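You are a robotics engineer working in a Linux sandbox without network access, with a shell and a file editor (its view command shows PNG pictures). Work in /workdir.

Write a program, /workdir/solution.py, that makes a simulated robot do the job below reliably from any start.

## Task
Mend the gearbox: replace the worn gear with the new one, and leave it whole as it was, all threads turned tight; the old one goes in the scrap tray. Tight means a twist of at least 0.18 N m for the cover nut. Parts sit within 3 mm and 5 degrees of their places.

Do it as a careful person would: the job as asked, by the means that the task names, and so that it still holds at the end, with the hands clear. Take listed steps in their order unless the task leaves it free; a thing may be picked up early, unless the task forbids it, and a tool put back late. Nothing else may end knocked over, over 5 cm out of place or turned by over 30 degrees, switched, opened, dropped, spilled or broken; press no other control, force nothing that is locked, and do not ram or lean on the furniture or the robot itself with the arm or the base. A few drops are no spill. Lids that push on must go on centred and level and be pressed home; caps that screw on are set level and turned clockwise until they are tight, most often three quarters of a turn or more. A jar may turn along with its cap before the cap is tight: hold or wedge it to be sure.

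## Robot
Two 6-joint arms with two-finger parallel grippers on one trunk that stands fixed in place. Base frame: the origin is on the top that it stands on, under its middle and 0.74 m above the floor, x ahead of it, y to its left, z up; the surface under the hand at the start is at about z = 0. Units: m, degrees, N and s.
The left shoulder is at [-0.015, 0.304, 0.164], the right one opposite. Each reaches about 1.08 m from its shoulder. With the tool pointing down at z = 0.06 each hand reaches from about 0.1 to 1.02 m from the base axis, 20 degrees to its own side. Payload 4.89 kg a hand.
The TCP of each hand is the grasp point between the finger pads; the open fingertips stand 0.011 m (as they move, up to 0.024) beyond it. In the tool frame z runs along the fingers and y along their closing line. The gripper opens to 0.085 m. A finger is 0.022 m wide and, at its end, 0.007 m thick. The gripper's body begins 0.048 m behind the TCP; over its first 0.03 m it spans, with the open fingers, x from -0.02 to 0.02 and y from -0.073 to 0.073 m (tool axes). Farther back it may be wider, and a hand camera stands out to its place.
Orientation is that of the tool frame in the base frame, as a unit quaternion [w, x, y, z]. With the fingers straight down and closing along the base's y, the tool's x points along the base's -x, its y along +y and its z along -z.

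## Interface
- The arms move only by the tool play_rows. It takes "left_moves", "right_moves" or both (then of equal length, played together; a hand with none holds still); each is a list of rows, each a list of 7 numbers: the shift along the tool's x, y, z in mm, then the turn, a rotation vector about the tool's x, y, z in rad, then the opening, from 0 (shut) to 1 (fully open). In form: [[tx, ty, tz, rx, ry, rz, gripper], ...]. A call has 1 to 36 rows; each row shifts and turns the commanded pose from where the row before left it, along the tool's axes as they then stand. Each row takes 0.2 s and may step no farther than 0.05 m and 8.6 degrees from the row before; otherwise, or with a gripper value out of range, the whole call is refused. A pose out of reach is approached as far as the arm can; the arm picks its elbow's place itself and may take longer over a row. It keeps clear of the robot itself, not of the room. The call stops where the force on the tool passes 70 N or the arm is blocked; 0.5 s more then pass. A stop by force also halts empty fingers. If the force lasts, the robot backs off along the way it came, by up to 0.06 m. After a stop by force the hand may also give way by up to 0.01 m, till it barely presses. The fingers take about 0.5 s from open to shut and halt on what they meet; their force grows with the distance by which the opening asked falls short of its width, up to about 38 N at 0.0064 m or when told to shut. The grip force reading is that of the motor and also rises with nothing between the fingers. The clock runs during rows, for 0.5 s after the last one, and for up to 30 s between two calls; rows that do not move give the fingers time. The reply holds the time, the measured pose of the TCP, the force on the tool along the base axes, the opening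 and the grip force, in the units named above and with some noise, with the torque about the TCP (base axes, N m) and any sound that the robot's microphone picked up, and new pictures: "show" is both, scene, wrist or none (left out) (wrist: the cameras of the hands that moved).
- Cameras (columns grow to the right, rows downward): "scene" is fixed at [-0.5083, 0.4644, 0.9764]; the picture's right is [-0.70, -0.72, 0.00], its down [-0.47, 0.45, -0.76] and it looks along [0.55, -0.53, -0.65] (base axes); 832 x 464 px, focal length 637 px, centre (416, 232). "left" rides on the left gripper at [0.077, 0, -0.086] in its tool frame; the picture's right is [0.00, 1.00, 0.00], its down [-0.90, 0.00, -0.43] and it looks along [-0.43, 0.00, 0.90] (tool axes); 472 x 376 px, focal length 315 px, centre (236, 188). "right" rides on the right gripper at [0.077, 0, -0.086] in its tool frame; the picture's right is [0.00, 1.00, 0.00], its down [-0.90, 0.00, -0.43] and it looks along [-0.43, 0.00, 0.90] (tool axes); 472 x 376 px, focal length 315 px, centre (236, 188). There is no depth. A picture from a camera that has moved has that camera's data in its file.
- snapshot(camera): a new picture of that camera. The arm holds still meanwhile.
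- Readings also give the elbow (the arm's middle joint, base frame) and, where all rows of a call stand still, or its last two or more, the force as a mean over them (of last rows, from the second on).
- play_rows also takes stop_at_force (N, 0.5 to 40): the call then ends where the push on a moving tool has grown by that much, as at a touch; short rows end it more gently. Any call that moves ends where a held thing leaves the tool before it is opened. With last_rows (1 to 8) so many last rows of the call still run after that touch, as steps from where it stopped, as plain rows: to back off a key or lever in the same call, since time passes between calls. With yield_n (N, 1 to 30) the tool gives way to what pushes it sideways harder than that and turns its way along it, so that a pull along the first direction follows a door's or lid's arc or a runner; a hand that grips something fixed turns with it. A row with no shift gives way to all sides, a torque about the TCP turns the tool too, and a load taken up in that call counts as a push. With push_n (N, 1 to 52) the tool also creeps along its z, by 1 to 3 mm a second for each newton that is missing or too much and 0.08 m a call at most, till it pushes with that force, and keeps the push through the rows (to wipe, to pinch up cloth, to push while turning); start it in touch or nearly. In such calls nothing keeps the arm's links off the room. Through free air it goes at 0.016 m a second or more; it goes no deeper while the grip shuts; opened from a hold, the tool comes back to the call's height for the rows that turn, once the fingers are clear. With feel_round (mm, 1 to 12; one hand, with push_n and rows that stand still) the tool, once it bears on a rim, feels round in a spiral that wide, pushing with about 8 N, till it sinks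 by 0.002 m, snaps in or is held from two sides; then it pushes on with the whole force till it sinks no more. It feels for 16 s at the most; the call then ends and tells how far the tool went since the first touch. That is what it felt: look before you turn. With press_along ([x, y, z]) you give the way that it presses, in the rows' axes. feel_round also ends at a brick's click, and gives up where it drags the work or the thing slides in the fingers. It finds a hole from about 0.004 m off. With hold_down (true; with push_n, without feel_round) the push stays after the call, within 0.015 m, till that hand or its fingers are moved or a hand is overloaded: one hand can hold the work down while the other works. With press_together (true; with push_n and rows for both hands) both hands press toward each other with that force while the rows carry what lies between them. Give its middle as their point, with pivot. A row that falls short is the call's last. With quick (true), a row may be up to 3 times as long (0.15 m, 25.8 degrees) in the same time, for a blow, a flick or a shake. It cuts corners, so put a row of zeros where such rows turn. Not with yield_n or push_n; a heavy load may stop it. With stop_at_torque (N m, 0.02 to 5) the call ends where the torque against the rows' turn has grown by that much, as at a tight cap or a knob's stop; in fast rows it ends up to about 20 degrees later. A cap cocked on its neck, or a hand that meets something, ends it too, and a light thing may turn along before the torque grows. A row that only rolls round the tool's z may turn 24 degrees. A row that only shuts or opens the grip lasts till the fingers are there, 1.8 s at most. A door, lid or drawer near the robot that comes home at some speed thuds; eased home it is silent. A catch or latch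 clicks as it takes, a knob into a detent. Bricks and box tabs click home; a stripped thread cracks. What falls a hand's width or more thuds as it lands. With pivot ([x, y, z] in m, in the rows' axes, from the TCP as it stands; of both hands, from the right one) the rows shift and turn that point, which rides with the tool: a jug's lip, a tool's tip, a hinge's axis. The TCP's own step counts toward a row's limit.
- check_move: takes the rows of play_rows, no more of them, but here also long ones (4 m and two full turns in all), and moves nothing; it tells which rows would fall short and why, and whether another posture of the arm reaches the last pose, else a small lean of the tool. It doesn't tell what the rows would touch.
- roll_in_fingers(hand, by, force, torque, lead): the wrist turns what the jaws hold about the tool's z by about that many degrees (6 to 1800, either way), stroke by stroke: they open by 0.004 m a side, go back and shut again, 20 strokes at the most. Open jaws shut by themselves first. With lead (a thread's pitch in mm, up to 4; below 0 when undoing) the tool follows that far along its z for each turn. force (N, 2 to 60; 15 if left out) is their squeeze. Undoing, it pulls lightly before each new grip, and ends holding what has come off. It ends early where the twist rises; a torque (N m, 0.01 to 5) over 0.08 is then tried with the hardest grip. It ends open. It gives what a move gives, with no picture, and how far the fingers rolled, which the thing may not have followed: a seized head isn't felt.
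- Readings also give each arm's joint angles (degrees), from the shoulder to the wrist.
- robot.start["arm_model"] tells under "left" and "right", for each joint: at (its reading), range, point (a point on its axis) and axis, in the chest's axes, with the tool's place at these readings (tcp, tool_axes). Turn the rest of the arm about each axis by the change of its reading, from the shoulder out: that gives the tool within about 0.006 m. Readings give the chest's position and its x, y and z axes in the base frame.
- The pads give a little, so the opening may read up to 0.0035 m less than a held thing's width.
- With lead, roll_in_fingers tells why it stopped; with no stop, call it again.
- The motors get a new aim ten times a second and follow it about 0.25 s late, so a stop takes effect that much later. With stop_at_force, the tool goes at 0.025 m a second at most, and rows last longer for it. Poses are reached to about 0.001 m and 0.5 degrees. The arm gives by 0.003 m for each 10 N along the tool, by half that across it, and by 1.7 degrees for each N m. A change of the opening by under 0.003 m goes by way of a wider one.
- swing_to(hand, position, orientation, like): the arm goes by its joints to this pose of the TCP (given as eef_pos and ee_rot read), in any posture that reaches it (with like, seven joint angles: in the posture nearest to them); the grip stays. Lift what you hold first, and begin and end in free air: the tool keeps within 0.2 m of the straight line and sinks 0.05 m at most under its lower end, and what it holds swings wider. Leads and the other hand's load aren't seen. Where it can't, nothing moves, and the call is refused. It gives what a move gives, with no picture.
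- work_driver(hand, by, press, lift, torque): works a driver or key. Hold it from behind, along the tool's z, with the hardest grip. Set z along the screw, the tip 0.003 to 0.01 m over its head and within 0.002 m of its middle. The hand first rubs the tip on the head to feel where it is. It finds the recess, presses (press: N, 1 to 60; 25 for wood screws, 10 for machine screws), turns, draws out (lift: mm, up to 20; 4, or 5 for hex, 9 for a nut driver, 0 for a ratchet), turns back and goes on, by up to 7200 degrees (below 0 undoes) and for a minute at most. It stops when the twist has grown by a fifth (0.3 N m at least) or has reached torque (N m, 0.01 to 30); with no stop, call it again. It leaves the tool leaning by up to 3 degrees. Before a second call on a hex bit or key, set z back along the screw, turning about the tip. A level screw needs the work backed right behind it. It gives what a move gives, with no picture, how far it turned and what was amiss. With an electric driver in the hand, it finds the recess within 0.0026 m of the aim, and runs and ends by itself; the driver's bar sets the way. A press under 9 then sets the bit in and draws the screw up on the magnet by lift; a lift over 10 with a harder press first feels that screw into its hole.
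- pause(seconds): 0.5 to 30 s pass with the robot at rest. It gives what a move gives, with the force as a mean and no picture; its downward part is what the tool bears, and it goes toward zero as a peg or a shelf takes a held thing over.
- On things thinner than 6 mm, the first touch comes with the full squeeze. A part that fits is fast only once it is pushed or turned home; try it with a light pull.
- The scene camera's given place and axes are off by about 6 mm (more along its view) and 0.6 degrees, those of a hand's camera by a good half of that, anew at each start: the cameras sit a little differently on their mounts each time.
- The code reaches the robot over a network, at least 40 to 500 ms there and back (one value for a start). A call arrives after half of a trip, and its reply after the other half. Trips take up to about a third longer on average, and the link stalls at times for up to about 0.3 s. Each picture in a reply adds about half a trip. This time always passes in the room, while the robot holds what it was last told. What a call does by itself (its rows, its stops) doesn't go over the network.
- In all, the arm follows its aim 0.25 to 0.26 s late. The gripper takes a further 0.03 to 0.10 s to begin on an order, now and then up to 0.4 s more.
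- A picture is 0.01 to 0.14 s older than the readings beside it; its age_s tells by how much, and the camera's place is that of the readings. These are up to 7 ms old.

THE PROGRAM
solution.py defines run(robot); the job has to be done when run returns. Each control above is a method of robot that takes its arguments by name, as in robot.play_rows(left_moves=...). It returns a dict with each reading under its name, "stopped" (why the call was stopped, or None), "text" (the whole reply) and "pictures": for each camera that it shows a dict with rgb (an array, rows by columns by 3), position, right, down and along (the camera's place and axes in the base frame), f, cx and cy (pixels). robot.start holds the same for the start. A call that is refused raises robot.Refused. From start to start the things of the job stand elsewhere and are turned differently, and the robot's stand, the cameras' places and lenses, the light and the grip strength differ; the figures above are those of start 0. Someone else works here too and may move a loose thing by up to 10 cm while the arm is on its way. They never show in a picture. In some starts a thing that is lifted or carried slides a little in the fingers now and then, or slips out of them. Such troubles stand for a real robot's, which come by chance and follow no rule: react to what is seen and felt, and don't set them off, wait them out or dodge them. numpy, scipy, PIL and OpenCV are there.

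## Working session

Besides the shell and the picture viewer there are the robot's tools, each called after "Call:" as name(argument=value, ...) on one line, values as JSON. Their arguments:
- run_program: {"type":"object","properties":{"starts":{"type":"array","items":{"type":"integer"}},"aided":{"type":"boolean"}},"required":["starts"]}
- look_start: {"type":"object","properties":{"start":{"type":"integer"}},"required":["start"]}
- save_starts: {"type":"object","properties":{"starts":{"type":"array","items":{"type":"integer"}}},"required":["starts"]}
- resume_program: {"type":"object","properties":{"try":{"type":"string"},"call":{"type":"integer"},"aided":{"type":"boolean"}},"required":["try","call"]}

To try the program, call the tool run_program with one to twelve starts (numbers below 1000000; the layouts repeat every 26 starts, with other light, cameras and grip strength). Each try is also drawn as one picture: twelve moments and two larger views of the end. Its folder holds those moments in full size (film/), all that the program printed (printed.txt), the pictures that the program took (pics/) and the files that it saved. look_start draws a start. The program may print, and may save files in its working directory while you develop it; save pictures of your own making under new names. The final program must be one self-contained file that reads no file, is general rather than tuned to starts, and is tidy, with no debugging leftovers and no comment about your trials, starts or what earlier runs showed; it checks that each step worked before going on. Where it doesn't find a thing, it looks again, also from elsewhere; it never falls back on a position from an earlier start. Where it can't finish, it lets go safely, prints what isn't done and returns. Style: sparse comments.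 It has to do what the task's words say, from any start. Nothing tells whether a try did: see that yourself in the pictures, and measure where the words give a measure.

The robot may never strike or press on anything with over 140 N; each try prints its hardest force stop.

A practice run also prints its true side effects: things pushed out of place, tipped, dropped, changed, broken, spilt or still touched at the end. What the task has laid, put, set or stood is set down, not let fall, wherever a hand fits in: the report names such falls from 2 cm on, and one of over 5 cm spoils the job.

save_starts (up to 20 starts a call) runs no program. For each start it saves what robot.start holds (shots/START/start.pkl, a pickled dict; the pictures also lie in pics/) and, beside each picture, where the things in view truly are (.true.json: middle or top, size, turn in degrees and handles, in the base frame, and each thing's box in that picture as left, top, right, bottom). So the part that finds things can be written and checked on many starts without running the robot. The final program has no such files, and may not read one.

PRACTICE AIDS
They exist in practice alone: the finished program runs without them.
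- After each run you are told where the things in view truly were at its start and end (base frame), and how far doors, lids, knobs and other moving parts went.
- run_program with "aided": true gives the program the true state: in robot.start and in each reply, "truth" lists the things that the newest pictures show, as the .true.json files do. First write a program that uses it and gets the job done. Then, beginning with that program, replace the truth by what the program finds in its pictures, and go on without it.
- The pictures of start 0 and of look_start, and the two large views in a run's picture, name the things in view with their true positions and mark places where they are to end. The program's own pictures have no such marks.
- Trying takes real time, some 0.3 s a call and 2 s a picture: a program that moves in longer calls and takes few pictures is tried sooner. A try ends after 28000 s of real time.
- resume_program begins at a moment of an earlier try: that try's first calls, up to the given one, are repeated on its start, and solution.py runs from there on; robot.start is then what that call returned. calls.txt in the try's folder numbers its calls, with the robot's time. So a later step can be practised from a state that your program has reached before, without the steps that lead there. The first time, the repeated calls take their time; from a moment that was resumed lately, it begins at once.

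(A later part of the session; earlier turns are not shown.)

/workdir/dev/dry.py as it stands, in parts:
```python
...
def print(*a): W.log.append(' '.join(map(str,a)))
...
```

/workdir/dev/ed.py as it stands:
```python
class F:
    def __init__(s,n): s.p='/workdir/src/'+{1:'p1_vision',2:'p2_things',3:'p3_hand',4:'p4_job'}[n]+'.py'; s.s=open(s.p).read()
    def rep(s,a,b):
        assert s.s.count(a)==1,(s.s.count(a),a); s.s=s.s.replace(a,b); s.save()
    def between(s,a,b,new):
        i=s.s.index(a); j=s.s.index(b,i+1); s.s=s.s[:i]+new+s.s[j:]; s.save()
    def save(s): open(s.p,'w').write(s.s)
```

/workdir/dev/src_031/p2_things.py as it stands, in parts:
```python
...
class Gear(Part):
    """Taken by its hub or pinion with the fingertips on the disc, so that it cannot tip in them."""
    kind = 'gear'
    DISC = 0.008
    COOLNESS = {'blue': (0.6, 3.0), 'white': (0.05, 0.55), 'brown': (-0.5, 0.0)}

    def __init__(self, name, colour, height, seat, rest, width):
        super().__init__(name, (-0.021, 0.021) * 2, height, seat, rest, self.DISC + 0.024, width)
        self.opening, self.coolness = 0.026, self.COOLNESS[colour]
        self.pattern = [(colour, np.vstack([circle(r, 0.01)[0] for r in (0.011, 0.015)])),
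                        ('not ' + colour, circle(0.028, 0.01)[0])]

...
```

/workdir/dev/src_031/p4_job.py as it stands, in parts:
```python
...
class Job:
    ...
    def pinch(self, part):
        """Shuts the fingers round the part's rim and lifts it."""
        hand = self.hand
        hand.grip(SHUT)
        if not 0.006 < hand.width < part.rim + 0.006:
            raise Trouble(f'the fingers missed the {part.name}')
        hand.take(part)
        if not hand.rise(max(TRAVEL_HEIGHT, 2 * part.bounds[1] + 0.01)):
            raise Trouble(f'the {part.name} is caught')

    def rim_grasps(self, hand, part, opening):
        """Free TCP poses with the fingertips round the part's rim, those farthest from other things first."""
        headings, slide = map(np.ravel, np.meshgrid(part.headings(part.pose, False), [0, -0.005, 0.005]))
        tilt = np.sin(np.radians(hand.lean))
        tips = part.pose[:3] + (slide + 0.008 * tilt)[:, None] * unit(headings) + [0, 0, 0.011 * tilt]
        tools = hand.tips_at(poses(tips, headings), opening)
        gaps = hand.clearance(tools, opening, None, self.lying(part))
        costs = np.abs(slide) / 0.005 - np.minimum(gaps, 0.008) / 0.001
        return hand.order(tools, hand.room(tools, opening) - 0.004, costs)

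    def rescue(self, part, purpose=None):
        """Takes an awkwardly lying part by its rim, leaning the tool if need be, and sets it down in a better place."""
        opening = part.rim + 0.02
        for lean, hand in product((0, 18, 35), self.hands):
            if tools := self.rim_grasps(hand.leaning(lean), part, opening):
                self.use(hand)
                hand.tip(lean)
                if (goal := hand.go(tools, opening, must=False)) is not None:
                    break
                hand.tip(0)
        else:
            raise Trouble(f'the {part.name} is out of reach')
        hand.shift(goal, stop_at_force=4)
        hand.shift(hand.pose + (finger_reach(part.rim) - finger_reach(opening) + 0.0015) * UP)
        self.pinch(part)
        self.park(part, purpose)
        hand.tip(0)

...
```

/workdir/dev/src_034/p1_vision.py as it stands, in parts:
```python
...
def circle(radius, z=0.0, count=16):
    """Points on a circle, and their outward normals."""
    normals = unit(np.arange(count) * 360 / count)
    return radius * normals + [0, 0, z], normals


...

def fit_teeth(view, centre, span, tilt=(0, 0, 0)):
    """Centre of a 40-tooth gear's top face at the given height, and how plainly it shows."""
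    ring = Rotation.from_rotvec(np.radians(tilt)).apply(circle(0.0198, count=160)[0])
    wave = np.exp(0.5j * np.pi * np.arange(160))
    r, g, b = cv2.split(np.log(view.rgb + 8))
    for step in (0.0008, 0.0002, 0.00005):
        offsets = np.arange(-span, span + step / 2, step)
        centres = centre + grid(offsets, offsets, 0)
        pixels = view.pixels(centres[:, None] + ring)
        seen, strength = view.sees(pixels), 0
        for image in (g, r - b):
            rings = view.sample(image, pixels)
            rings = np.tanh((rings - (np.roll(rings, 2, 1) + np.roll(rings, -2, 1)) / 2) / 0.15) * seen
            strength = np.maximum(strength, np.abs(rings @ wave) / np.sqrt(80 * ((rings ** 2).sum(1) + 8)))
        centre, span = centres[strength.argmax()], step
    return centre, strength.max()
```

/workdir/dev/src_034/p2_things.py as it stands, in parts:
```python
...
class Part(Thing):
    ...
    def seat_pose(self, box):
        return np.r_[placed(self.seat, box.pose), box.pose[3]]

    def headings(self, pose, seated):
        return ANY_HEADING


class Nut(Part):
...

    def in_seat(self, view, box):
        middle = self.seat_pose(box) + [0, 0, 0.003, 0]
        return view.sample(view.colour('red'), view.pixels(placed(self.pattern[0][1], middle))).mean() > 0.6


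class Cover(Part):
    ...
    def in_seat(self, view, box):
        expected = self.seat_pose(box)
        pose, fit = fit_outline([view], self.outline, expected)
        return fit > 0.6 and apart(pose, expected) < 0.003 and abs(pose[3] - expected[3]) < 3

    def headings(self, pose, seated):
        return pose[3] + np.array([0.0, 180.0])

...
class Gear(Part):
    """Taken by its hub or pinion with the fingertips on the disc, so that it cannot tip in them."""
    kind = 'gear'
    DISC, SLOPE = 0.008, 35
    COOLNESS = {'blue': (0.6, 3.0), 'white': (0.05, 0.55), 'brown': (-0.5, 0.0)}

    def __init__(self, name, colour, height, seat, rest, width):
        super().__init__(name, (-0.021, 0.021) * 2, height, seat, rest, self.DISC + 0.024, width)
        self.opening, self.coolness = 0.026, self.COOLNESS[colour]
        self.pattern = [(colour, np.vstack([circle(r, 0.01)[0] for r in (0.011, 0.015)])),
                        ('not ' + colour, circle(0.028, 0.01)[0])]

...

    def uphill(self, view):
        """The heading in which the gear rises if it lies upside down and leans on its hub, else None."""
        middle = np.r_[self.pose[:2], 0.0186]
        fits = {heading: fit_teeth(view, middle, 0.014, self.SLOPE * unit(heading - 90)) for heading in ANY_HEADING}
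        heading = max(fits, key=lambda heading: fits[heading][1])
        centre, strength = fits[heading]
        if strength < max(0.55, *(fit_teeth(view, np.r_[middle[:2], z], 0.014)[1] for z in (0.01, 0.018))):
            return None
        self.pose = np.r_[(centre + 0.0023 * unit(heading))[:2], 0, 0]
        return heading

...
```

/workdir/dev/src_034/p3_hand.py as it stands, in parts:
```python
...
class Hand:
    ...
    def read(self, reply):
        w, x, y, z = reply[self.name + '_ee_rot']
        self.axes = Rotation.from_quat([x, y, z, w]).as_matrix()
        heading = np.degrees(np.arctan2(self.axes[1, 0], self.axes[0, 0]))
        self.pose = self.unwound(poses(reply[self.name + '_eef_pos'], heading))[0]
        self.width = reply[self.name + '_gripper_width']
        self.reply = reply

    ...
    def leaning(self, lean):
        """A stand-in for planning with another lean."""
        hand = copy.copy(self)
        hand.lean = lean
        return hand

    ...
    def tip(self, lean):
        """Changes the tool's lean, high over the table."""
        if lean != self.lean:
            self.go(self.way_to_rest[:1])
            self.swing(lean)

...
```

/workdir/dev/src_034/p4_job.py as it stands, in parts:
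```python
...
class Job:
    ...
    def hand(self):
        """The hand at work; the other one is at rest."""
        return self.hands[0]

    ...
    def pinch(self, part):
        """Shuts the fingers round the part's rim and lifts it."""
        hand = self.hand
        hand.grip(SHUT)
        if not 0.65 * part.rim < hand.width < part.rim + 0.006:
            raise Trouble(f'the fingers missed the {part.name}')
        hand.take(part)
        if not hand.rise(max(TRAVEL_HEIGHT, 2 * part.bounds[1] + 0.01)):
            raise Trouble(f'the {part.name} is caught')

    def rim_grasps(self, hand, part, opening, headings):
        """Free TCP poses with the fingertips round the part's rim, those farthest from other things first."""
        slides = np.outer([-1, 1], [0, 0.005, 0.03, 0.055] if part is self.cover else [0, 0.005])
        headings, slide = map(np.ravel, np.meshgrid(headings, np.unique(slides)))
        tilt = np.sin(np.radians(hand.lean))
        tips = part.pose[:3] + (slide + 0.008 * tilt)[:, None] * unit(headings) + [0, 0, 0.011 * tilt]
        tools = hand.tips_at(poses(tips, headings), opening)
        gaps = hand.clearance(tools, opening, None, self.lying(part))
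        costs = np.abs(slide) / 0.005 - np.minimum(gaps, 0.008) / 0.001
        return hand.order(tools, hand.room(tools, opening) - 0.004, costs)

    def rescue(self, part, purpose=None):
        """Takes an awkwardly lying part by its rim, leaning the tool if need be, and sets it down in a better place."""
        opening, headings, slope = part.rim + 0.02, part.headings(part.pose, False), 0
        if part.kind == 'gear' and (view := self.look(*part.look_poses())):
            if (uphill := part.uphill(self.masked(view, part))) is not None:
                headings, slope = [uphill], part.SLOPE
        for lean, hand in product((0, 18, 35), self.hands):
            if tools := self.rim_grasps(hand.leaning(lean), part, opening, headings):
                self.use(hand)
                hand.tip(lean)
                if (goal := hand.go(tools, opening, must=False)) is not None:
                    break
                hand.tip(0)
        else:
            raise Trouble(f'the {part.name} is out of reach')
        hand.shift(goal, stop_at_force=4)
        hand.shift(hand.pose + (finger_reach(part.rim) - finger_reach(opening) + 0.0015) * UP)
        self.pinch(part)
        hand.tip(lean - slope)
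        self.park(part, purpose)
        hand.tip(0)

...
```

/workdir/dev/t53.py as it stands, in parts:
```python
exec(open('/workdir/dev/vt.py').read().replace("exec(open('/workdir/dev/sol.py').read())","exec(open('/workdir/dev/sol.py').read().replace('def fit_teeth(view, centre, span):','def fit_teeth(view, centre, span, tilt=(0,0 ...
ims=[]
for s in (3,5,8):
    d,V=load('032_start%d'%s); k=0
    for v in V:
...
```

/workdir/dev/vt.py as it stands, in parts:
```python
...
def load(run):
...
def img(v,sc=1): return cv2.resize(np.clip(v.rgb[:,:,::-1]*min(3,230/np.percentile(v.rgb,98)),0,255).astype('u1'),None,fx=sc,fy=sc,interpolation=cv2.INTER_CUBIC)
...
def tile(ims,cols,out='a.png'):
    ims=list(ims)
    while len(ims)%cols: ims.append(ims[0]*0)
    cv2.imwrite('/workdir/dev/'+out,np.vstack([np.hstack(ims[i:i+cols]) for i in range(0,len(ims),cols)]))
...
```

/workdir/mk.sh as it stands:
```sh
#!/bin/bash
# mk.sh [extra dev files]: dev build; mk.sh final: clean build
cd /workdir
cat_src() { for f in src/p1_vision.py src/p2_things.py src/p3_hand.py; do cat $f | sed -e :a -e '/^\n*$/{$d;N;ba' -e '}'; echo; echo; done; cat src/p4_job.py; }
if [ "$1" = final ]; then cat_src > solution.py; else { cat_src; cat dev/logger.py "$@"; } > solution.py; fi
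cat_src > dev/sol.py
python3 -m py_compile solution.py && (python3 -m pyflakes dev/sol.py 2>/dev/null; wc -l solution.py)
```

View /workdir/dev/a.png

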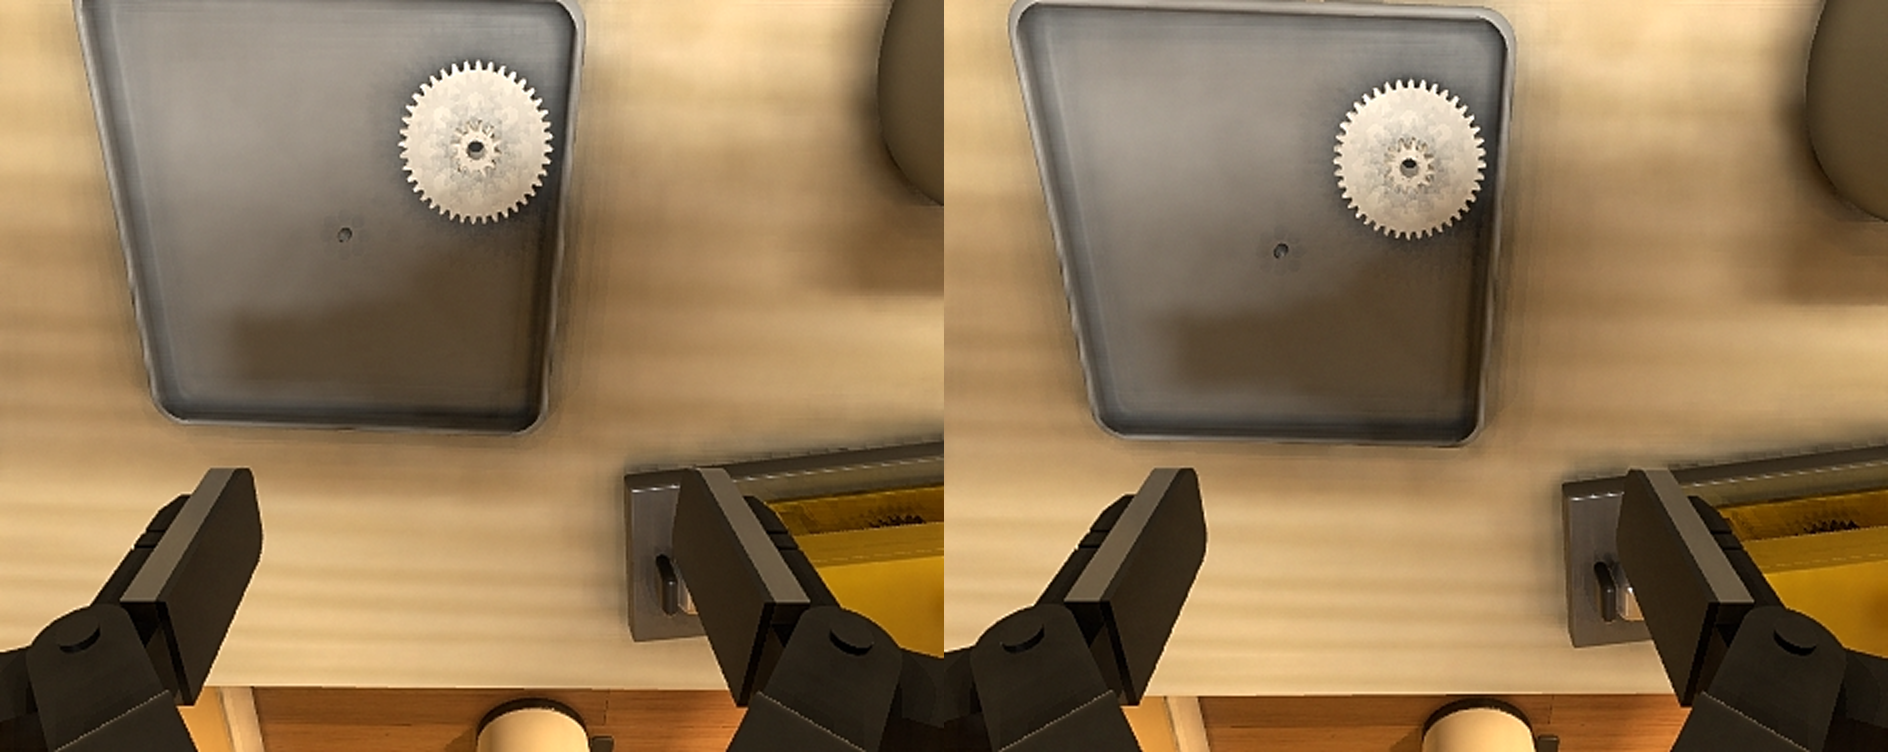

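```bash
cd /workdir; python3 - <<'E'
exec(open('dev/ed.py').read())
f=F(1)
f.rep('''def fit_teeth(view, centre, span, tilt=(0, 0, 0)):
    """Centre of a 40-tooth gear's top face at the given height, and how plainly it shows."""
    ring = Rotation.from_rotvec(np.radians(tilt)).apply(circle(0.0198, count=160)[0])
''','''def fit_teeth(view, centre, span):
    """Centre of a level 40-tooth gear whose top face is at the given height, and how plainly it shows."""
    ring = circle(0.0198, count=160)[0]
''')
f=F(2)
f.rep("DISC, SLOPE = 0.008, 35","DISC = 0.008")
f.between("    def uphill(self, view):","    def in_seat(self, view, box):\n        expected = self.seat_pose(box)[:3]","")
f=F(4)
f.rep("if not 0.65 * part.rim < hand.width < part.rim + 0.006:","if not 0.006 < hand.width < part.rim + 0.006:")
f.rep("def rim_grasps(self, hand, part, opening, headings):","def rim_grasps(self, hand, part, opening):")
f.rep("np.meshgrid(headings, np.unique(slides))","np.meshgrid(part.headings(part.pose, False), np.unique(slides))")
f.between("        opening, headings, slope = part.rim","        for lean, hand in product","        opening = part.rim + 0.02\n")
f.rep("self.rim_grasps(hand.leaning(lean), part, opening, headings)","self.rim_grasps(hand.leaning(lean), part, opening)")
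f.rep("        hand.tip(lean - slope)\n","")
E
diff -r dev/src_031 src; ./mk.sh; cp -r src dev/src_035
```

```text
diff -r dev/src_031/p2_things.py src/p2_things.py
47c47
<         headings, farther = map(np.ravel, np.meshgrid(ANY_HEADING, [0, 0.03, 0.07]))
---
>         headings, farther = map(np.ravel, np.meshgrid(ANY_HEADING, [0, 0.03, 0.07, 0.11]))
diff -r dev/src_031/p3_hand.py src/p3_hand.py
91c91
<             hand += [(x, y, 0.007 - load.hold, 0.007) for x, y, _ in frame(load.bounds, 0, -0.006)]
---
>             hand += [(x, y, z + 0.007, 0.007) for x, y, z in frame(load.bounds, 0, -0.006) + self.load_offset[:3]]
diff -r dev/src_031/p4_job.py src/p4_job.py
238c238,239
<         headings, slide = map(np.ravel, np.meshgrid(part.headings(part.pose, False), [0, -0.005, 0.005]))
---
>         slides = np.outer([-1, 1], [0, 0.005, 0.03, 0.055] if part is self.cover else [0, 0.005])
>         headings, slide = map(np.ravel, np.meshgrid(part.headings(part.pose, False), np.unique(slides)))
378a380
>         tools[:, :3] -= hand.load_offset[0] * unit(tools[:, 3])
1553 solution.py
```

Call:
run_program(starts=[225,226,227,228,229,230,231,232,233,240,241,247], aided=true)

```text
start 225: the program ran to its end; ended at 581 s after 338 calls; force stops 0; side effects: none; picture: runs/035_start225/film.png
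truly, at the start (base frame, m): gearbox housing middle [0.117, -0.124, 0.029], turned -104.0 degrees; new gear middle [0.232, -0.13, 0.009], turned 171.0 degrees; gearbox cover middle [0.113, -0.142, 0.04], turned -104.0 degrees; cover nut middle [0.113, -0.142, 0.054], turned -104.0 degrees; gearbox leaflet middle [0.417, -0.092, 0.133], turned -84.0 degrees; red jack plug middle [0.538, -0.531, 0.006], turned -90.0 degrees; green jack plug middle [0.538, -0.559, 0.006], turned -90.0 degrees; red patch lead middle [0.385, -0.53, 0.003]; green patch lead middle [0.385, -0.56, 0.003]; spares tray middle [0.188, 0.12, 0.006], turned -69.0 degrees; white patch lead middle [0.385, 0.31, 0.003]; scrap tray middle [0.196, -0.348, 0.006], turned -90.0 degrees
truly, at the end (base frame, m): gearbox housing middle [0.118, -0.123, 0.029], turned -104.0 degrees; gearbox cover middle [0.113, -0.141, 0.039], turned -104.0 degrees; cover nut middle [0.113, -0.141, 0.054], turned -43.0 degrees; worn gear middle [0.198, -0.348, 0.013], turned -120.0 degrees; scrap tray top [0.196, -0.348, 0.004], turned -90.0 degrees; scrap tray middle [0.196, -0.348, 0.006], turned -90.0 degrees; gearbox leaflet middle [0.417, -0.092, 0.133], turned -84.0 degrees; spares tray middle [0.188, 0.12, 0.006], turned -69.0 degrees; red jack plug middle [0.232, -0.531, 0.006], turned -90.0 degrees; green jack plug middle [0.232, -0.559, 0.006], turned -90.0 degrees; red patch lead middle [0.385, -0.53, 0.003]
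The cover nut is tight at 0.37 N m.
The gearbox is mended.
clock 580.9 calls 338 cpu 41

start 226: the program ran to its end; ended at 644 s after 358 calls; force stops 0; side effects: none; picture: runs/035_start226/film.png
truly, at the start (base frame, m): gearbox housing middle [0.195, -0.067, 0.029], turned -83.0 degrees; new gear middle [0.079, -0.049, 0.009], turned 76.0 degrees; gearbox cover middle [0.197, -0.085, 0.04], turned -83.0 degrees; cover nut middle [0.197, -0.085, 0.054], turned -83.0 degrees; scrap tray top [0.153, -0.259, 0.004], turned -99.0 degrees; gearbox leaflet middle [0.461, -0.086, 0.133], turned -95.0 degrees; green jack plug middle [0.538, -0.509, 0.006], turned -90.0 degrees; green patch lead middle [0.385, -0.51, 0.003]; red jack plug middle [0.538, -0.481, 0.006], turned -90.0 degrees; red patch lead middle [0.385, -0.48, 0.003]; green jack plug middle [0.232, -0.509, 0.006], turned -90.0 degrees; red jack plug middle [0.232, -0.481, 0.006], turned -90.0 degrees
truly, at the end (base frame, m): gearbox housing middle [0.194, -0.066, 0.029], turned -84.0 degrees; gearbox cover middle [0.196, -0.084, 0.039], turned -83.0 degrees; cover nut middle [0.196, -0.084, 0.054], turned -14.0 degrees; worn gear middle [0.153, -0.26, 0.013], turned -93.0 degrees; scrap tray top [0.153, -0.259, 0.004], turned -99.0 degrees; gearbox leaflet middle [0.461, -0.086, 0.133], turned -95.0 degrees; scrap tray middle [0.153, -0.259, 0.006], turned -99.0 degrees; spares tray middle [0.166, 0.15, 0.006], turned -84.0 degrees; red jack plug middle [0.232, -0.481, 0.006], turned -90.0 degrees; red patch lead middle [0.385, -0.48, 0.003]; green jack plug middle [0.232, -0.509, 0.006], turned -90.0 degrees
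Trouble: the cover nut slipped out of the fingers.
The cover nut is tight at 0.37 N m.
The gearbox is mended.
clock 644.2 calls 358 cpu 58

start 227: the program ran to its end; ended at 770 s after 343 calls; force stops 0; side effects: none; picture: runs/035_start227/film.png
truly, at the start (base frame, m): gearbox housing middle [0.189, -0.007, 0.029], turned -99.0 degrees; new gear middle [0.246, 0.149, 0.009], turned -54.0 degrees; gearbox cover middle [0.186, -0.024, 0.04], turned -99.0 degrees; cover nut middle [0.186, -0.024, 0.054], turned -99.0 degrees; scrap tray top [0.172, -0.226, 0.004], turned -60.0 degrees; gearbox leaflet middle [0.409, -0.034, 0.133], turned -84.0 degrees; red jack plug middle [0.538, -0.431, 0.006], turned -90.0 degrees; green jack plug middle [0.538, -0.459, 0.006], turned -90.0 degrees; red patch lead middle [0.385, -0.43, 0.003]; green patch lead middle [0.385, -0.46, 0.003]; white jack plug middle [0.538, 0.411, 0.006], turned -90.0 degrees; yellow jack plug middle [0.538, 0.441, 0.006], turned -90.0 degrees; white patch lead middle [0.385, 0.41, 0.003]; blue jack plug middle [0.538, 0.471, 0.006], turned -90.0 degrees
truly, at the end (base frame, m): gearbox housing middle [0.188, -0.006, 0.029], turned -99.0 degrees; gearbox cover middle [0.185, -0.024, 0.039], turned -99.0 degrees; cover nut middle [0.185, -0.024, 0.054], turned -98.0 degrees; worn gear middle [0.174, -0.227, 0.013], turned -104.0 degrees; scrap tray top [0.172, -0.227, 0.004], turned -60.0 degrees; gearbox leaflet middle [0.409, -0.034, 0.133], turned -84.0 degrees; scrap tray middle [0.172, -0.227, 0.006], turned -60.0 degrees; spares tray middle [0.131, 0.198, 0.006], turned -97.0 degrees; red jack plug middle [0.232, -0.431, 0.006], turned -90.0 degrees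; red patch lead middle [0.385, -0.43, 0.003]; green jack plug middle [0.232, -0.459, 0.006], turned -90.0 degrees
The cover nut is tight at 0.30 N m.
The gearbox is mended.
clock 770.0 calls 343 cpu 55

start 228: the program ran to its end; ended at 621 s after 364 calls; force stops 0; side effects: none; picture: runs/035_start228/film.png
truly, at the start (base frame, m): gearbox housing middle [0.224, -0.017, 0.029], turned -89.0 degrees; new gear middle [0.09, 0.208, 0.009], turned 118.0 degrees; gearbox cover middle [0.224, -0.035, 0.04], turned -89.0 degrees; cover nut middle [0.224, -0.035, 0.054], turned -89.0 degrees; scrap tray top [0.187, -0.21, 0.004], turned -92.0 degrees; red jack plug middle [0.538, -0.431, 0.006], turned -90.0 degrees; green jack plug middle [0.538, -0.459, 0.006], turned -90.0 degrees; white jack plug middle [0.538, 0.411, 0.006], turned -90.0 degrees; yellow jack plug middle [0.538, 0.441, 0.006], turned -90.0 degrees; blue jack plug middle [0.538, 0.471, 0.006], turned -90.0 degrees; gearbox leaflet middle [0.444, -0.025, 0.133], turned -99.0 degrees; white patch lead middle [0.385, 0.41, 0.003]; red patch lead middle [0.385, -0.43, 0.003]; green patch lead middle [0.385, -0.46, 0.003]; yellow patch lead middle [0.385, 0.44, 0.003]; blue patch lead middle [0.385, 0.47, 0.003]
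truly, at the end (base frame, m): gearbox housing middle [0.223, -0.015, 0.029], turned -90.0 degrees; gearbox cover middle [0.223, -0.034, 0.039], turned -90.0 degrees; cover nut middle [0.223, -0.033, 0.054], turned -60.0 degrees; worn gear middle [0.19, -0.211, 0.013], turned -91.0 degrees; scrap tray top [0.187, -0.21, 0.004], turned -92.0 degrees; gearbox leaflet middle [0.444, -0.025, 0.133], turned -99.0 degrees; scrap tray middle [0.187, -0.21, 0.006], turned -92.0 degrees; spares tray middle [0.184, 0.183, 0.006], turned -77.0 degrees; red jack plug middle [0.232, -0.431, 0.006], turned -90.0 degrees; red patch lead middle [0.385, -0.43, 0.003]; green jack plug middle [0.232, -0.459, 0.006], turned -90.0 degrees; green patch lead middle [0.385, -0.46, 0.003]
The cover nut is tight at 0.37 N m.
The gearbox is mended.
clock 621.0 calls 364 cpu 54

start 229: the program ran to its end; ended at 728 s after 355 calls; force stops 0; side effects: none; picture: runs/035_start229/film.png
truly, at the start (base frame, m): gearbox housing middle [0.177, -0.013, 0.029], turned -67.0 degrees; new gear middle [0.143, 0.221, 0.013], turned -84.0 degrees; gearbox cover middle [0.184, -0.029, 0.04], turned -67.0 degrees; cover nut middle [0.184, -0.029, 0.054], turned -67.0 degrees; scrap tray top [0.073, -0.214, 0.004], turned -78.0 degrees; gearbox leaflet middle [0.379, -0.037, 0.133], turned -87.0 degrees; red jack plug middle [0.488, -0.431, 0.006], turned -90.0 degrees; green jack plug middle [0.488, -0.459, 0.006], turned -90.0 degrees; white jack plug middle [0.488, 0.411, 0.006], turned -90.0 degrees; yellow jack plug middle [0.488, 0.441, 0.006], turned -90.0 degrees
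truly, at the end (base frame, m): gearbox housing middle [0.175, -0.011, 0.029], turned -67.0 degrees; gearbox cover middle [0.182, -0.028, 0.039], turned -67.0 degrees; cover nut middle [0.182, -0.028, 0.054], turned -82.0 degrees; worn gear middle [0.074, -0.212, 0.013], turned -62.0 degrees; scrap tray top [0.073, -0.214, 0.004], turned -78.0 degrees; gearbox leaflet middle [0.379, -0.037, 0.133], turned -87.0 degrees; spares tray middle [0.143, 0.221, 0.006], turned -84.0 degrees; scrap tray middle [0.073, -0.214, 0.006], turned -78.0 degrees; red jack plug middle [0.182, -0.431, 0.006], turned -90.0 degrees; red patch lead middle [0.335, -0.43, 0.003]
The cover nut is tight at 0.31 N m.
The gearbox is mended.
clock 727.1 calls 355 cpu 49

start 230: the program ran to its end; ended at 669 s after 361 calls; force stops 0; side effects: none; picture: runs/035_start230/film.png
truly, at the start (base frame, m): gearbox housing middle [0.131, 0.09, 0.029], turned -68.0 degrees; new gear middle [0.259, 0.223, 0.009], turned 68.0 degrees; gearbox cover middle [0.138, 0.073, 0.04], turned -68.0 degrees; cover nut middle [0.138, 0.073, 0.054], turned -68.0 degrees; scrap tray top [0.17, -0.123, 0.004], turned -65.0 degrees; gearbox leaflet middle [0.417, 0.088, 0.133], turned -92.0 degrees; blue jack plug middle [0.538, 0.571, 0.006], turned -90.0 degrees; yellow jack plug middle [0.538, 0.541, 0.006], turned -90.0 degrees; white jack plug middle [0.538, 0.511, 0.006], turned -90.0 degrees; blue patch lead middle [0.385, 0.57, 0.003]; yellow patch lead middle [0.385, 0.54, 0.003]; white patch lead middle [0.385, 0.51, 0.003]; scrap tray middle [0.17, -0.123, 0.006], turned -65.0 degrees; blue jack plug middle [0.232, 0.571, 0.006], turned -90.0 degrees; spares tray middle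 [0.197, 0.328, 0.006], turned -93.0 degrees
truly, at the end (base frame, m): gearbox housing middle [0.131, 0.088, 0.029], turned -69.0 degrees; new gear middle [0.128, 0.096, 0.028], turned 28.0 degrees; idler gear middle [0.137, 0.071, 0.035], turned -140.0 degrees; gearbox cover middle [0.137, 0.071, 0.039], turned -69.0 degrees; cover nut middle [0.137, 0.072, 0.054], turned 95.0 degrees; worn gear middle [0.169, -0.123, 0.013], turned -77.0 degrees; scrap tray top [0.17, -0.124, 0.004], turned -65.0 degrees; gearbox leaflet middle [0.417, 0.088, 0.133], turned -92.0 degrees; scrap tray middle [0.17, -0.124, 0.006], turned -65.0 degrees; spares tray middle [0.197, 0.328, 0.006], turned -93.0 degrees; red jack plug middle [0.232, -0.331, 0.006], turned -90.0 degrees; white jack plug middle [0.232, 0.511, 0.006], turned -90.0 degrees
Trouble: the fingers missed the new gear.
The cover nut is tight at 0.36 N m.
The gearbox is mended.
clock 668.5 calls 361 cpu 71

start 231: the program ran to its end; ended at 660 s after 391 calls; force stops 0; side effects: none; picture: runs/035_start231/film.png
truly, at the start (base frame, m): gearbox housing middle [0.23, -0.019, 0.029], turned -115.0 degrees; new gear middle [0.183, 0.171, 0.013], turned 19.0 degrees; gearbox cover middle [0.222, -0.035, 0.04], turned -115.0 degrees; cover nut middle [0.222, -0.035, 0.054], turned -115.0 degrees; scrap tray top [0.137, -0.229, 0.004], turned -104.0 degrees; red jack plug middle [0.538, -0.431, 0.006], turned -90.0 degrees; green jack plug middle [0.538, -0.459, 0.006], turned -90.0 degrees; red patch lead middle [0.385, -0.43, 0.003]; green patch lead middle [0.385, -0.46, 0.003]; gearbox leaflet middle [0.448, -0.029, 0.133], turned -91.0 degrees; white jack plug middle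 [0.538, 0.411, 0.006], turned -90.0 degrees; yellow jack plug middle [0.538, 0.441, 0.006], turned -90.0 degrees; white patch lead middle [0.385, 0.41, 0.003]; blue jack plug middle [0.538, 0.471, 0.006], turned -90.0 degrees; yellow patch lead middle [0.385, 0.44, 0.003]
truly, at the end (base frame, m): gearbox housing middle [0.229, -0.017, 0.029], turned -116.0 degrees; gearbox cover middle [0.221, -0.033, 0.039], turned -116.0 degrees; cover nut middle [0.221, -0.033, 0.054], turned -57.0 degrees; worn gear middle [0.137, -0.228, 0.013], turned -120.0 degrees; scrap tray top [0.137, -0.23, 0.004], turned -104.0 degrees; gearbox leaflet middle [0.448, -0.029, 0.133], turned -91.0 degrees; scrap tray middle [0.137, -0.23, 0.006], turned -104.0 degrees; spares tray middle [0.149, 0.195, 0.006], turned -88.0 degrees; red jack plug middle [0.232, -0.431, 0.006], turned -90.0 degrees; red patch lead middle [0.385, -0.43, 0.003]; green jack plug middle [0.232, -0.459, 0.006], turned -90.0 degrees; green patch lead middle [0.385, -0.46, 0.003]
Trouble: the fingers missed the idler.
The cover nut is tight at 0.42 N m.
The gearbox is mended.
clock 660.2 calls 391 cpu 61

start 232: the program ran to its end; ended at 539 s after 274 calls; force stops 0; side effects: none; picture: runs/035_start232/film.png
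truly, at the start (base frame, m): gearbox housing middle [0.183, 0.049, 0.029], turned -82.0 degrees; new gear middle [0.182, 0.26, 0.013], turned -7.0 degrees; gearbox cover middle [0.185, 0.031, 0.04], turned -82.0 degrees; cover nut middle [0.185, 0.031, 0.054], turned -82.0 degrees; scrap tray top [0.138, -0.149, 0.004], turned -95.0 degrees; white jack plug middle [0.538, 0.461, 0.006], turned -90.0 degrees; gearbox leaflet middle [0.421, 0.017, 0.133], turned -73.0 degrees; yellow jack plug middle [0.538, 0.491, 0.006], turned -90.0 degrees; white patch lead middle [0.385, 0.46, 0.003]; blue jack plug middle [0.538, 0.521, 0.006], turned -90.0 degrees; yellow patch lead middle [0.385, 0.49, 0.003]; blue patch lead middle [0.385, 0.52, 0.003]; white jack plug middle [0.232, 0.461, 0.006], turned -90.0 degrees; yellow jack plug middle [0.232, 0.491, 0.006], turned -90.0 degrees; blue jack plug middle [0.232, 0.521, 0.006], turned -90.0 degrees
truly, at the end (base frame, m): gearbox housing middle [0.182, 0.047, 0.029], turned -82.0 degrees; new gear middle [0.181, 0.055, 0.028], turned -72.0 degrees; idler gear middle [0.062, 0.024, 0.007], turned 28.0 degrees; gearbox cover middle [0.289, -0.22, 0.008], turned -90.0 degrees; cover nut middle [0.258, -0.104, 0.007], turned -21.0 degrees; worn gear middle [0.138, -0.153, 0.013], turned -75.0 degrees; scrap tray top [0.138, -0.149, 0.004], turned -95.0 degrees; scrap tray middle [0.138, -0.149, 0.006], turned -95.0 degrees; spares tray middle [0.149, 0.24, 0.006], turned -91.0 degrees; gearbox leaflet middle [0.421, 0.017, 0.133], turned -73.0 degrees; white jack plug middle [0.232, 0.461, 0.006], turned -90.0 degrees; red jack plug middle [0.232, -0.381, 0.006], turned -90.0 degrees
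Trouble: the fingers missed the idler.
Trouble: the fingers missed the idler.
Trouble: the idler is out of reach.
Trouble: the idler is out of reach.
Trouble: the idler is out of reach.
Trouble: the idler is out of reach.
Not done: put on the idler; put on the cover; put on the cover nut; tighten the cover nut.
clock 539.2 calls 274 cpu 66

start 233: the program ran to its end; ended at 761 s after 381 calls; force stops 0; side effects: none; picture: runs/035_start233/film.png
truly, at the start (base frame, m): gearbox housing middle [0.171, -0.007, 0.029], turned -115.0 degrees; new gear middle [0.294, 0.113, 0.009], turned -8.0 degrees; gearbox cover middle [0.164, -0.023, 0.04], turned -115.0 degrees; cover nut middle [0.164, -0.023, 0.054], turned -115.0 degrees; scrap tray top [0.195, -0.226, 0.004], turned -84.0 degrees; gearbox leaflet middle [0.466, -0.002, 0.133], turned -79.0 degrees; red jack plug middle [0.538, -0.431, 0.006], turned -90.0 degrees; white jack plug middle [0.538, 0.411, 0.006], turned -90.0 degrees; green jack plug middle [0.538, -0.459, 0.006], turned -90.0 degrees; red patch lead middle [0.385, -0.43, 0.003]; yellow jack plug middle [0.538, 0.441, 0.006], turned -90.0 degrees; green patch lead middle [0.385, -0.46, 0.003]; blue jack plug middle [0.538, 0.471, 0.006], turned -90.0 degrees; white patch lead middle [0.385, 0.41, 0.003]
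truly, at the end (base frame, m): gearbox housing middle [0.169, -0.005, 0.029], turned -115.0 degrees; gearbox cover middle [0.161, -0.021, 0.039], turned -115.0 degrees; cover nut middle [0.161, -0.021, 0.054], turned -73.0 degrees; worn gear middle [0.195, -0.224, 0.013], turned -121.0 degrees; scrap tray top [0.195, -0.226, 0.004], turned -84.0 degrees; scrap tray middle [0.195, -0.226, 0.006], turned -84.0 degrees; gearbox leaflet middle [0.466, -0.002, 0.133], turned -79.0 degrees; spares tray middle [0.145, 0.195, 0.006], turned -96.0 degrees; red jack plug middle [0.232, -0.431, 0.006], turned -90.0 degrees; green jack plug middle [0.232, -0.459, 0.006], turned -90.0 degrees; red patch lead middle [0.385, -0.43, 0.003]
Trouble: the fingers missed the idler.
The cover nut is tight at 0.38 N m.
The gearbox is mended.
clock 760.8 calls 381 cpu 62

start 240: the program ran to its end; ended at 695 s after 364 calls; force stops 0; side effects: none; picture: runs/035_start240/film.png
truly, at the start (base frame, m): gearbox housing middle [0.166, -0.003, 0.029], turned 98.0 degrees; new gear middle [0.029, -0.159, 0.013], turned 124.0 degrees; gearbox cover middle [0.164, 0.015, 0.04], turned 98.0 degrees; cover nut middle [0.164, 0.015, 0.054], turned 98.0 degrees; scrap tray top [0.036, 0.221, 0.004], turned 102.0 degrees
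truly, at the end (base frame, m): gearbox housing middle [0.166, -0.004, 0.029], turned 98.0 degrees; new gear middle [0.167, -0.012, 0.028], turned 175.0 degrees; idler gear middle [0.164, 0.013, 0.035], turned 82.0 degrees; gearbox cover middle [0.164, 0.014, 0.039], turned 97.0 degrees; cover nut middle [0.164, 0.013, 0.054], turned -92.0 degrees; worn gear middle [0.039, 0.219, 0.013], turned 105.0 degrees; scrap tray top [0.036, 0.222, 0.004], turned 102.0 degrees; scrap tray middle [0.036, 0.222, 0.006], turned 102.0 degrees; spares tray middle [0.054, -0.198, 0.006], turned 88.0 degrees; gearbox leaflet middle [-0.204, 0.006, 0.133], turned 76.0 degrees
The cover nut is tight at 0.30 N m.
The gearbox is mended.
clock 694.4 calls 364 cpu 33

start 241: the program ran to its end; ended at 600 s after 347 calls; force stops 0; side effects: none; picture: runs/035_start241/film.png
truly, at the start (base frame, m): gearbox housing middle [0.129, 0.007, 0.029], turned 107.0 degrees; new gear middle [0.016, -0.241, 0.013], turned 102.0 degrees; gearbox cover middle [0.124, 0.024, 0.04], turned 107.0 degrees; cover nut middle [0.124, 0.024, 0.054], turned 107.0 degrees; scrap tray top [0.023, 0.227, 0.004], turned 114.0 degrees
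truly, at the end (base frame, m): gearbox housing middle [0.128, 0.006, 0.029], turned 108.0 degrees; new gear middle [0.131, -0.001, 0.028], turned 13.0 degrees; idler gear middle [0.123, 0.023, 0.035], turned -102.0 degrees; gearbox cover middle [0.123, 0.023, 0.039], turned 108.0 degrees; cover nut middle [0.123, 0.023, 0.054], turned -100.0 degrees; worn gear middle [0.023, 0.223, 0.013], turned 106.0 degrees; scrap tray top [0.023, 0.228, 0.004], turned 114.0 degrees; scrap tray middle [0.023, 0.228, 0.006], turned 114.0 degrees; spares tray middle [0.038, -0.2, 0.006], turned 92.0 degrees; gearbox leaflet middle [-0.231, -0.011, 0.133], turned 91.0 degrees
The cover nut is tight at 0.30 N m.
The gearbox is mended.
clock 599.7 calls 347 cpu 31

start 247: the program ran to its end; ended at 595 s after 369 calls; force stops 0; side effects: none; picture: runs/035_start247/film.png
truly, at the start (base frame, m): gearbox housing middle [0.133, 0.006, 0.029], turned 94.0 degrees; new gear middle [0.082, -0.273, 0.009], turned -129.0 degrees; gearbox cover middle [0.132, 0.024, 0.04], turned 94.0 degrees; cover nut middle [0.132, 0.024, 0.054], turned 94.0 degrees; scrap tray top [0.074, 0.216, 0.004], turned 75.0 degrees
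truly, at the end (base frame, m): gearbox housing middle [0.133, 0.009, 0.029], turned 93.0 degrees; gearbox cover middle [0.132, 0.027, 0.039], turned 93.0 degrees; cover nut middle [0.132, 0.027, 0.054], turned 102.0 degrees; worn gear middle [0.074, 0.222, 0.013], turned 91.0 degrees; scrap tray top [0.074, 0.216, 0.004], turned 75.0 degrees; scrap tray middle [0.074, 0.216, 0.006], turned 75.0 degrees; spares tray middle [0.057, -0.185, 0.006], turned 88.0 degrees; gearbox leaflet middle [-0.217, -0.001, 0.133], turned 79.0 degrees
The cover nut is tight at 0.31 N m.
The gearbox is mended.
clock 595.1 calls 369 cpu 32
```

```bash
cd /workdir; grep -v '^    teeth\|^    match\|^    outline' runs/035_start232/trace.txt | awk '/STEP put_on idler/{p=1} p' | cut -c1-170 | head -100; grep -n 'idler' runs/035_start232/trace.txt | head -20 | cut -c1-160
```

```text
== STEP put_on idler after call 193 clock 408.5
locate gearbox
   #195 410s r r2 show=wrist [234.6  25.6 139.6] az-172.1 t0.2 F [0.7, -1.2, 1.0] T 0.0 w85.0 
  > measure gearbox True [184.7  29.4   0.  278. ] err [0.2 0.2] -0.0
approach idler gearbox
   #197 413s r r7 show=wrist [159.7  61.4 380. ] az-162.2 t0.2 F [-0.2, -0.3, 0.0] T 0.0 w0.0 
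  > spot leaflet True [140. -76.   0.  18.] err [ 2.5 -6.3] 1.0
locate idler
   #199 418s r r8 show=wrist [154.5 -11.1 100.4] az-164.8 t0.2 F [-0.3, -0.1, 0.2] T -0.03 w85.2 
  > measure idler True [ 99.1 -24.7   0.    0. ] err [0.1 0.3] -30.0
   #201 420s r r2 show=wrist [154.6  -9.9  99.4] az-164.8 t0.2 F [-0.3, 0.6, -0.5] T 0.0 w85.2 
  > measure idler True [ 99.1 -24.5   0.    0. ] err [0.1 0.5] -30.0
   #203 423s r r5  [ 98.3 -23.9 100.1] az-150.2 t0.3 F [-0.5, -0.2, -0.4] T -0.03 w26.2 
grasp idler
   #204 426s r r4 stop_at=6 [ 99.7 -25.   39.6] az-150.2 t0.3 F [-0.3, -0.2, -0.3] T 0.0 w26.2 
   #205 427s r r1  [ 98.9 -23.9  39.7] az-150.2 t0.2 F [0.4, -0.1, 0.7] T 0.01 w26.2 
   #206 428s r r1  [ 99.5 -24.9  40.3] az-150.2 t0.2 F [-0.3, 0.5, -0.1] T -0.04 w26.2 
   #207 429s r r1  [ 98.3 -23.6  40.2] az-150.2 t0.6 F [-0.2, -0.4, -0.2] T 0.0 w26.2 
   #208 430s r r1  [ 99.9 -24.6  40.2] az-150.2 t0.2 F [-0.2, -0.2, 0.7] T -0.02 w26.2 
   #209 432s r r8 push_n=3 [ 99.7 -25.3  32.5] az-150.2 t0.2 F [0.0, -0.2, -0.09] T 0.01 w26.2 
   #210 433s r r3 push_n=3 [ 99.7 -25.3  29.3] az-150.2 t0.2 F [0.07, 0.03, -0.23] T 0.0 w26.2 
   #211 435s r r3 push_n=3 [ 99.8 -25.3  26.9] az-150.2 t0.2 F [0.27, 0.15, -0.13] T 0.0 w26.2 
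   #212 436s r r1  [ 99.8 -25.3  27.6] az-150.2 t0.2 F [-0.1, -0.5, -0.4] T 0.0 w26.2 
   #213 437s r r2  [ 99.7 -25.3  28.6] az-150.2 t0.2 F [0.07, -0.01, -0.14] T -0.02 w0.0 
!! Trouble: the fingers missed the idler.
recover
   #214 438s r r2  [ 99.7 -25.3  28.5] az-150.2 t0.2 F [0.28, 0.16, -0.05] T 0.03 w14.0 
   #215 442s r r4 stop_at=9 [ 99.8 -25.  100.5] az-150.2 t0.3 F [-0.1, 0.1, -0.6] T 0.02 w14.0 
   #217 444s r r5 show=wrist [234.8  26.  139.4] az-172.1 t0.5 F [0.4, 0.1, 0.3] T -0.03 w85.2 
  > measure gearbox True [184.7  29.6   0.  277.9] err [0.2 0.4] -0.1
  > in_seat idler False
locate idler
   #219 446s r r4 show=wrist [154.5 -10.4 100.1] az-164.9 t0.4 F [0.3, 0.2, -0.2] T -0.01 w85.2 
  > measure idler True [66.9 25.9  0.   0. ] err [-0.1 -1.1] -30.0
   #221 456s r r3 show=wrist [121.4  41.1  99.2] az-165.1 t0.3 F [0.1, -0.7, -0.3] T -0.02 w85.2 
  > measure idler True [66.6 26.6  0.   0. ] err [-0.4 -0.4] -30.0
locate gearbox
   #223 459s r r6 show=wrist [234.2  26.8 139.8] az-172.0 t0.3 F [-0.2, 0.1, 0.5] T 0.01 w85.2 
  > measure gearbox True [185.   29.4   0.  277.9] err [0.5 0.2] -0.1
approach idler gearbox
   #225 461s r r7 show=wrist [160.   60.1 380.2] az-162.1 t0.4 F [0.2, 0.0, 0.0] T 0.02 w0.3 
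  > spot leaflet True [140. -76.   0.  18.] err [ 2.5 -6.3] 1.0
locate idler
   #227 466s r r8 show=wrist [120.8  39.8  99.3] az-164.9 t0.3 F [0.7, -0.8, -0.1] T 0.0 w85.3 
  > measure idler True [66.8 26.7  0.   0. ] err [-0.2 -0.3] -30.0
locate idler
   #229 468s r r4 show=wrist [122.3  41.8 100.3] az-164.9 t0.3 F [0.7, 0.3, -0.7] T -0.03 w85.3 
  > measure idler True [66.9 26.9  0.   0. ] err [-0.1 -0.1] -30.0
rescue idler
use right
   #231 472s r r9  [269.5   0.  419.6] az-179.8 t0.1 F [-0.2, -0.7, 0.0] T 0.0 w85.3 
   #232 473s r r3 pivot=[0, 0, 0.011] [273.3   0.6 419.9] az179.6 t17.9 F [-0.3, -1.2, 0.4] T 0.02 w85.3 
   #234 476s r r10  [73.3 30.2 99.1] az-149.8 t18.1 F [0.0, 1.0, 0.2] T 0.01 w62.1 
   #235 480s r r4 stop_at=4 [74.5 31.3 21.5] az-149.9 t17.7 F [0.1, 0.0, -0.8] T -0.02 w62.1 
   #236 481s r r1  [74.7 31.1 27.3] az-149.8 t17.9 F [-0.7, 1.0, 0.1] T -0.01 w62.1 
   #237 482s r r2  [77.3 33.9 35.4] az-149.8 t18.0 F [2.58, 0.07, 15.87] T -0.02 w0.1 
!! Trouble: the fingers missed the idler.
recover
   #238 484s r r2  [77.5 34.  35.5] az-149.8 t18.0 F [0.23, 0.07, 0.35] T -0.01 w14.2 
   #239 488s r r4 stop_at=9 [74.7 31.9 91.6] az-149.9 t18.3 F [0.3, -0.4, -0.8] T 0.01 w14.2 
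   #241 491s r r12  [266.7   3.  421.5] az180.0 t17.7 F [0.4, 0.4, 0.0] T -0.01 w14.2 
   #242 492s r r3 pivot=[0, 0, 0.024] [260.4   2.4 423.3] az-179.9 t0.5 F [-0.4, 0.1, 0.1] T -0.02 w14.2 
locate gearbox
   #244 495s r r8 show=wrist [235.2  26.7 139.4] az-172.2 t0.3 F [0.0, -1.4, -0.3] T -0.02 w85.2 
  > measure gearbox True [184.8  29.4   0.  278. ] err [0.3 0.3] -0.0
approach idler gearbox
   #246 498s r r7 show=wrist [160.4  59.6 379.2] az-161.7 t0.3 F [-0.1, -0.8, -0.1] T 0.03 w0.0 
  > spot leaflet True [140. -74.   0.  18.] err [ 2.5 -4.3] 1.0
locate idler
   #248 503s r r8 show=wrist [120.6  41.  100.4] az-165.1 t0.3 F [0.0, 0.1, -0.8] T 0.02 w85.2 
  > measure idler True [62.5 24.5  0.   0. ] err [0.5 0.5] -28.0
locate idler
   #250 505s r r2 show=wrist [117.8  39.8 100.7] az-165.1 t0.2 F [-1.0, -0.7, -0.1] T 0.02 w85.2 
  > measure idler True [62.  24.6  0.   0. ] err [-0.   0.6] -28.0
rescue idler
!! Trouble: the idler is out of reach.
recover
locate gearbox
   #252 507s r r4 show=wrist [234.2  26.  140.1] az-172.0 t0.2 F [0.3, 0.0, -0.1] T 0.02 w85.2 
  > measure gearbox True [184.8  29.5   0.  277.9] err [0.2 0.3] -0.1
approach idler gearbox
   #254 510s r r7 show=wrist [160.   60.8 379.3] az-162.2 t0.3 F [0.6, -0.5, 0.6] T 0.01 w0.1 
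  > spot leaflet True [140. -76.   0.  18.] err [ 2.5 -6.3] 1.0
locate idler
   #256 514s r r8 show=wrist [116.4  39.7 100.9] az-164.9 t0.2 F [-1.0, -1.3, -0.4] T 0.0 w85.1 
  > measure idler True [62.3 24.5  0.   0. ] err [0.3 0.5] -28.0
locate idler
   #258 516s r r2 show=wrist [117.8  39.8  99.7] az-164.9 t0.5 F [0.2, 0.0, -1.3] T 0.01 w85.1 
  > measure idler True [62.3 24.7  0.   0. ] err [0.3 0.7] -28.0
rescue idler
!! Trouble: the idler is out of reach.
recover
locate gearbox
   #260 519s r r6 show=wrist [234.2  25.9 139.3] az-172.0 t0.2 F [-0.4, -0.7, 0.2] T 0.01 w85.1 
  > measure gearbox True [184.6  29.7   0.  277.9] err [0.1 0.5] -0.1
approach idler gearbox
   #262 521s r r7 show=wrist [160.1  59.1 380.3] az-162.3 t0.3 F [0.2, -0.3, 0.6] T 0.02 w0.0 
  > spot leaflet True [140. -76.   0.  18.] err [ 2.5 -6.3] 1.0
locate idler
   #264 526s r r8 show=wrist [118.5  37.8 100.5] az-164.9 t0.3 F [0.0, -0.4, -0.4] T 0.02 w85.4 
145:== STEP take_off idler after call 116 clock 257.3
146:approach idler 
155:grasp idler
163:lift idler
165:park idler
166:set_down idler 
253:== STEP put_on idler after call 193 clock 408.5
258:approach idler gearbox
262:locate idler
265:  > measure idler True [ 99.1 -24.7   0.    0. ] err [0.1 0.3] -30.0
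268:  > measure idler True [ 99.1 -24.5   0.    0. ] err [0.1 0.5] -30.0
270:grasp idler
281:!! Trouble: the fingers missed the idler.
289:  > in_seat idler False
290:locate idler
294:  > measure idler True [66.9 25.9  0.   0. ] err [-0.1 -1.1] -30.0
297:  > measure idler True [66.6 26.6  0.   0. ] err [-0.4 -0.4] -30.0
302:approach idler gearbox
306:locate idler
309:  > measure idler True [66.8 26.7  0.   0. ] err [-0.2 -0.3] -30.0
```

```bash
cd /workdir; python3 - <<'E'
exec(open('/workdir/dev/vt.py').read())
d,V=load('035_start232')
vs=[v for v in V if v.n in (201,221,248,246)]
tile([img(v,1.5) for v in vs],2)
for v in V:
    if v.n>195 and v.n<260:
        t=[t for t in v.e['truth'] if 'idler' in t['name']]
        print(v.n,t and (t[0]['centre'],t[0]['tilt']))
E
cat runs/035_start232/calls.txt | sed -n 200,240p | cut -c1-200
```

```text
197 ([0.099, -0.025, 0.007], 0)
199 ([0.099, -0.025, 0.007], 0)
201 ([0.099, -0.025, 0.007], 0)
217 ([0.067, 0.027, 0.007], 0)
219 ([0.067, 0.027, 0.007], 0)
221 ([0.067, 0.027, 0.007], 0)
223 ([0.067, 0.027, 0.007], 0)
225 ([0.067, 0.027, 0.007], 0)
227 ([0.067, 0.027, 0.007], 0)
229 ([0.067, 0.027, 0.007], 0)
244 ([0.062, 0.024, 0.007], 0)
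246 ([0.062, 0.024, 0.007], 0)
248 ([0.062, 0.024, 0.007], 0)
250 ([0.062, 0.024, 0.007], 0)
252 ([0.062, 0.024, 0.007], 0)
254 ([0.062, 0.024, 0.007], 0)
256 ([0.062, 0.024, 0.007], 0)
258 ([0.062, 0.024, 0.007], 0)
200 418.9 s check_move
201 420.1 s play_rows
202 420.9 s check_move
203 422.6 s play_rows
204 425.8 s play_rows
205 426.7 s play_rows
206 427.7 s play_rows
207 428.6 s play_rows
208 429.6 s play_rows
209 431.9 s play_rows
210 433.3 s play_rows
211 434.6 s play_rows
212 435.6 s play_rows
213 436.9 s play_rows
214 438.3 s play_rows
215 441.9 s play_rows
216 442.2 s check_move
217 444.0 s play_rows
218 444.7 s check_move
219 446.2 s play_rows
220 454.6 s check_move
221 455.9 s play_rows
222 456.7 s check_move
223 458.6 s play_rows
224 459.1 s check_move
225 461.3 s play_rows
226 463.8 s check_move
227 466.2 s play_rows
228 466.9 s check_move
229 468.4 s play_rows
230 469.0 s check_move
231 471.6 s play_rows
232 472.9 s play_rows
233 473.2 s check_move
234 475.9 s play_rows
235 479.8 s play_rows
236 480.7 s play_rows
237 482.4 s play_rows
238 484.3 s play_rows
239 487.6 s play_rows
240 487.8 s check_move
```

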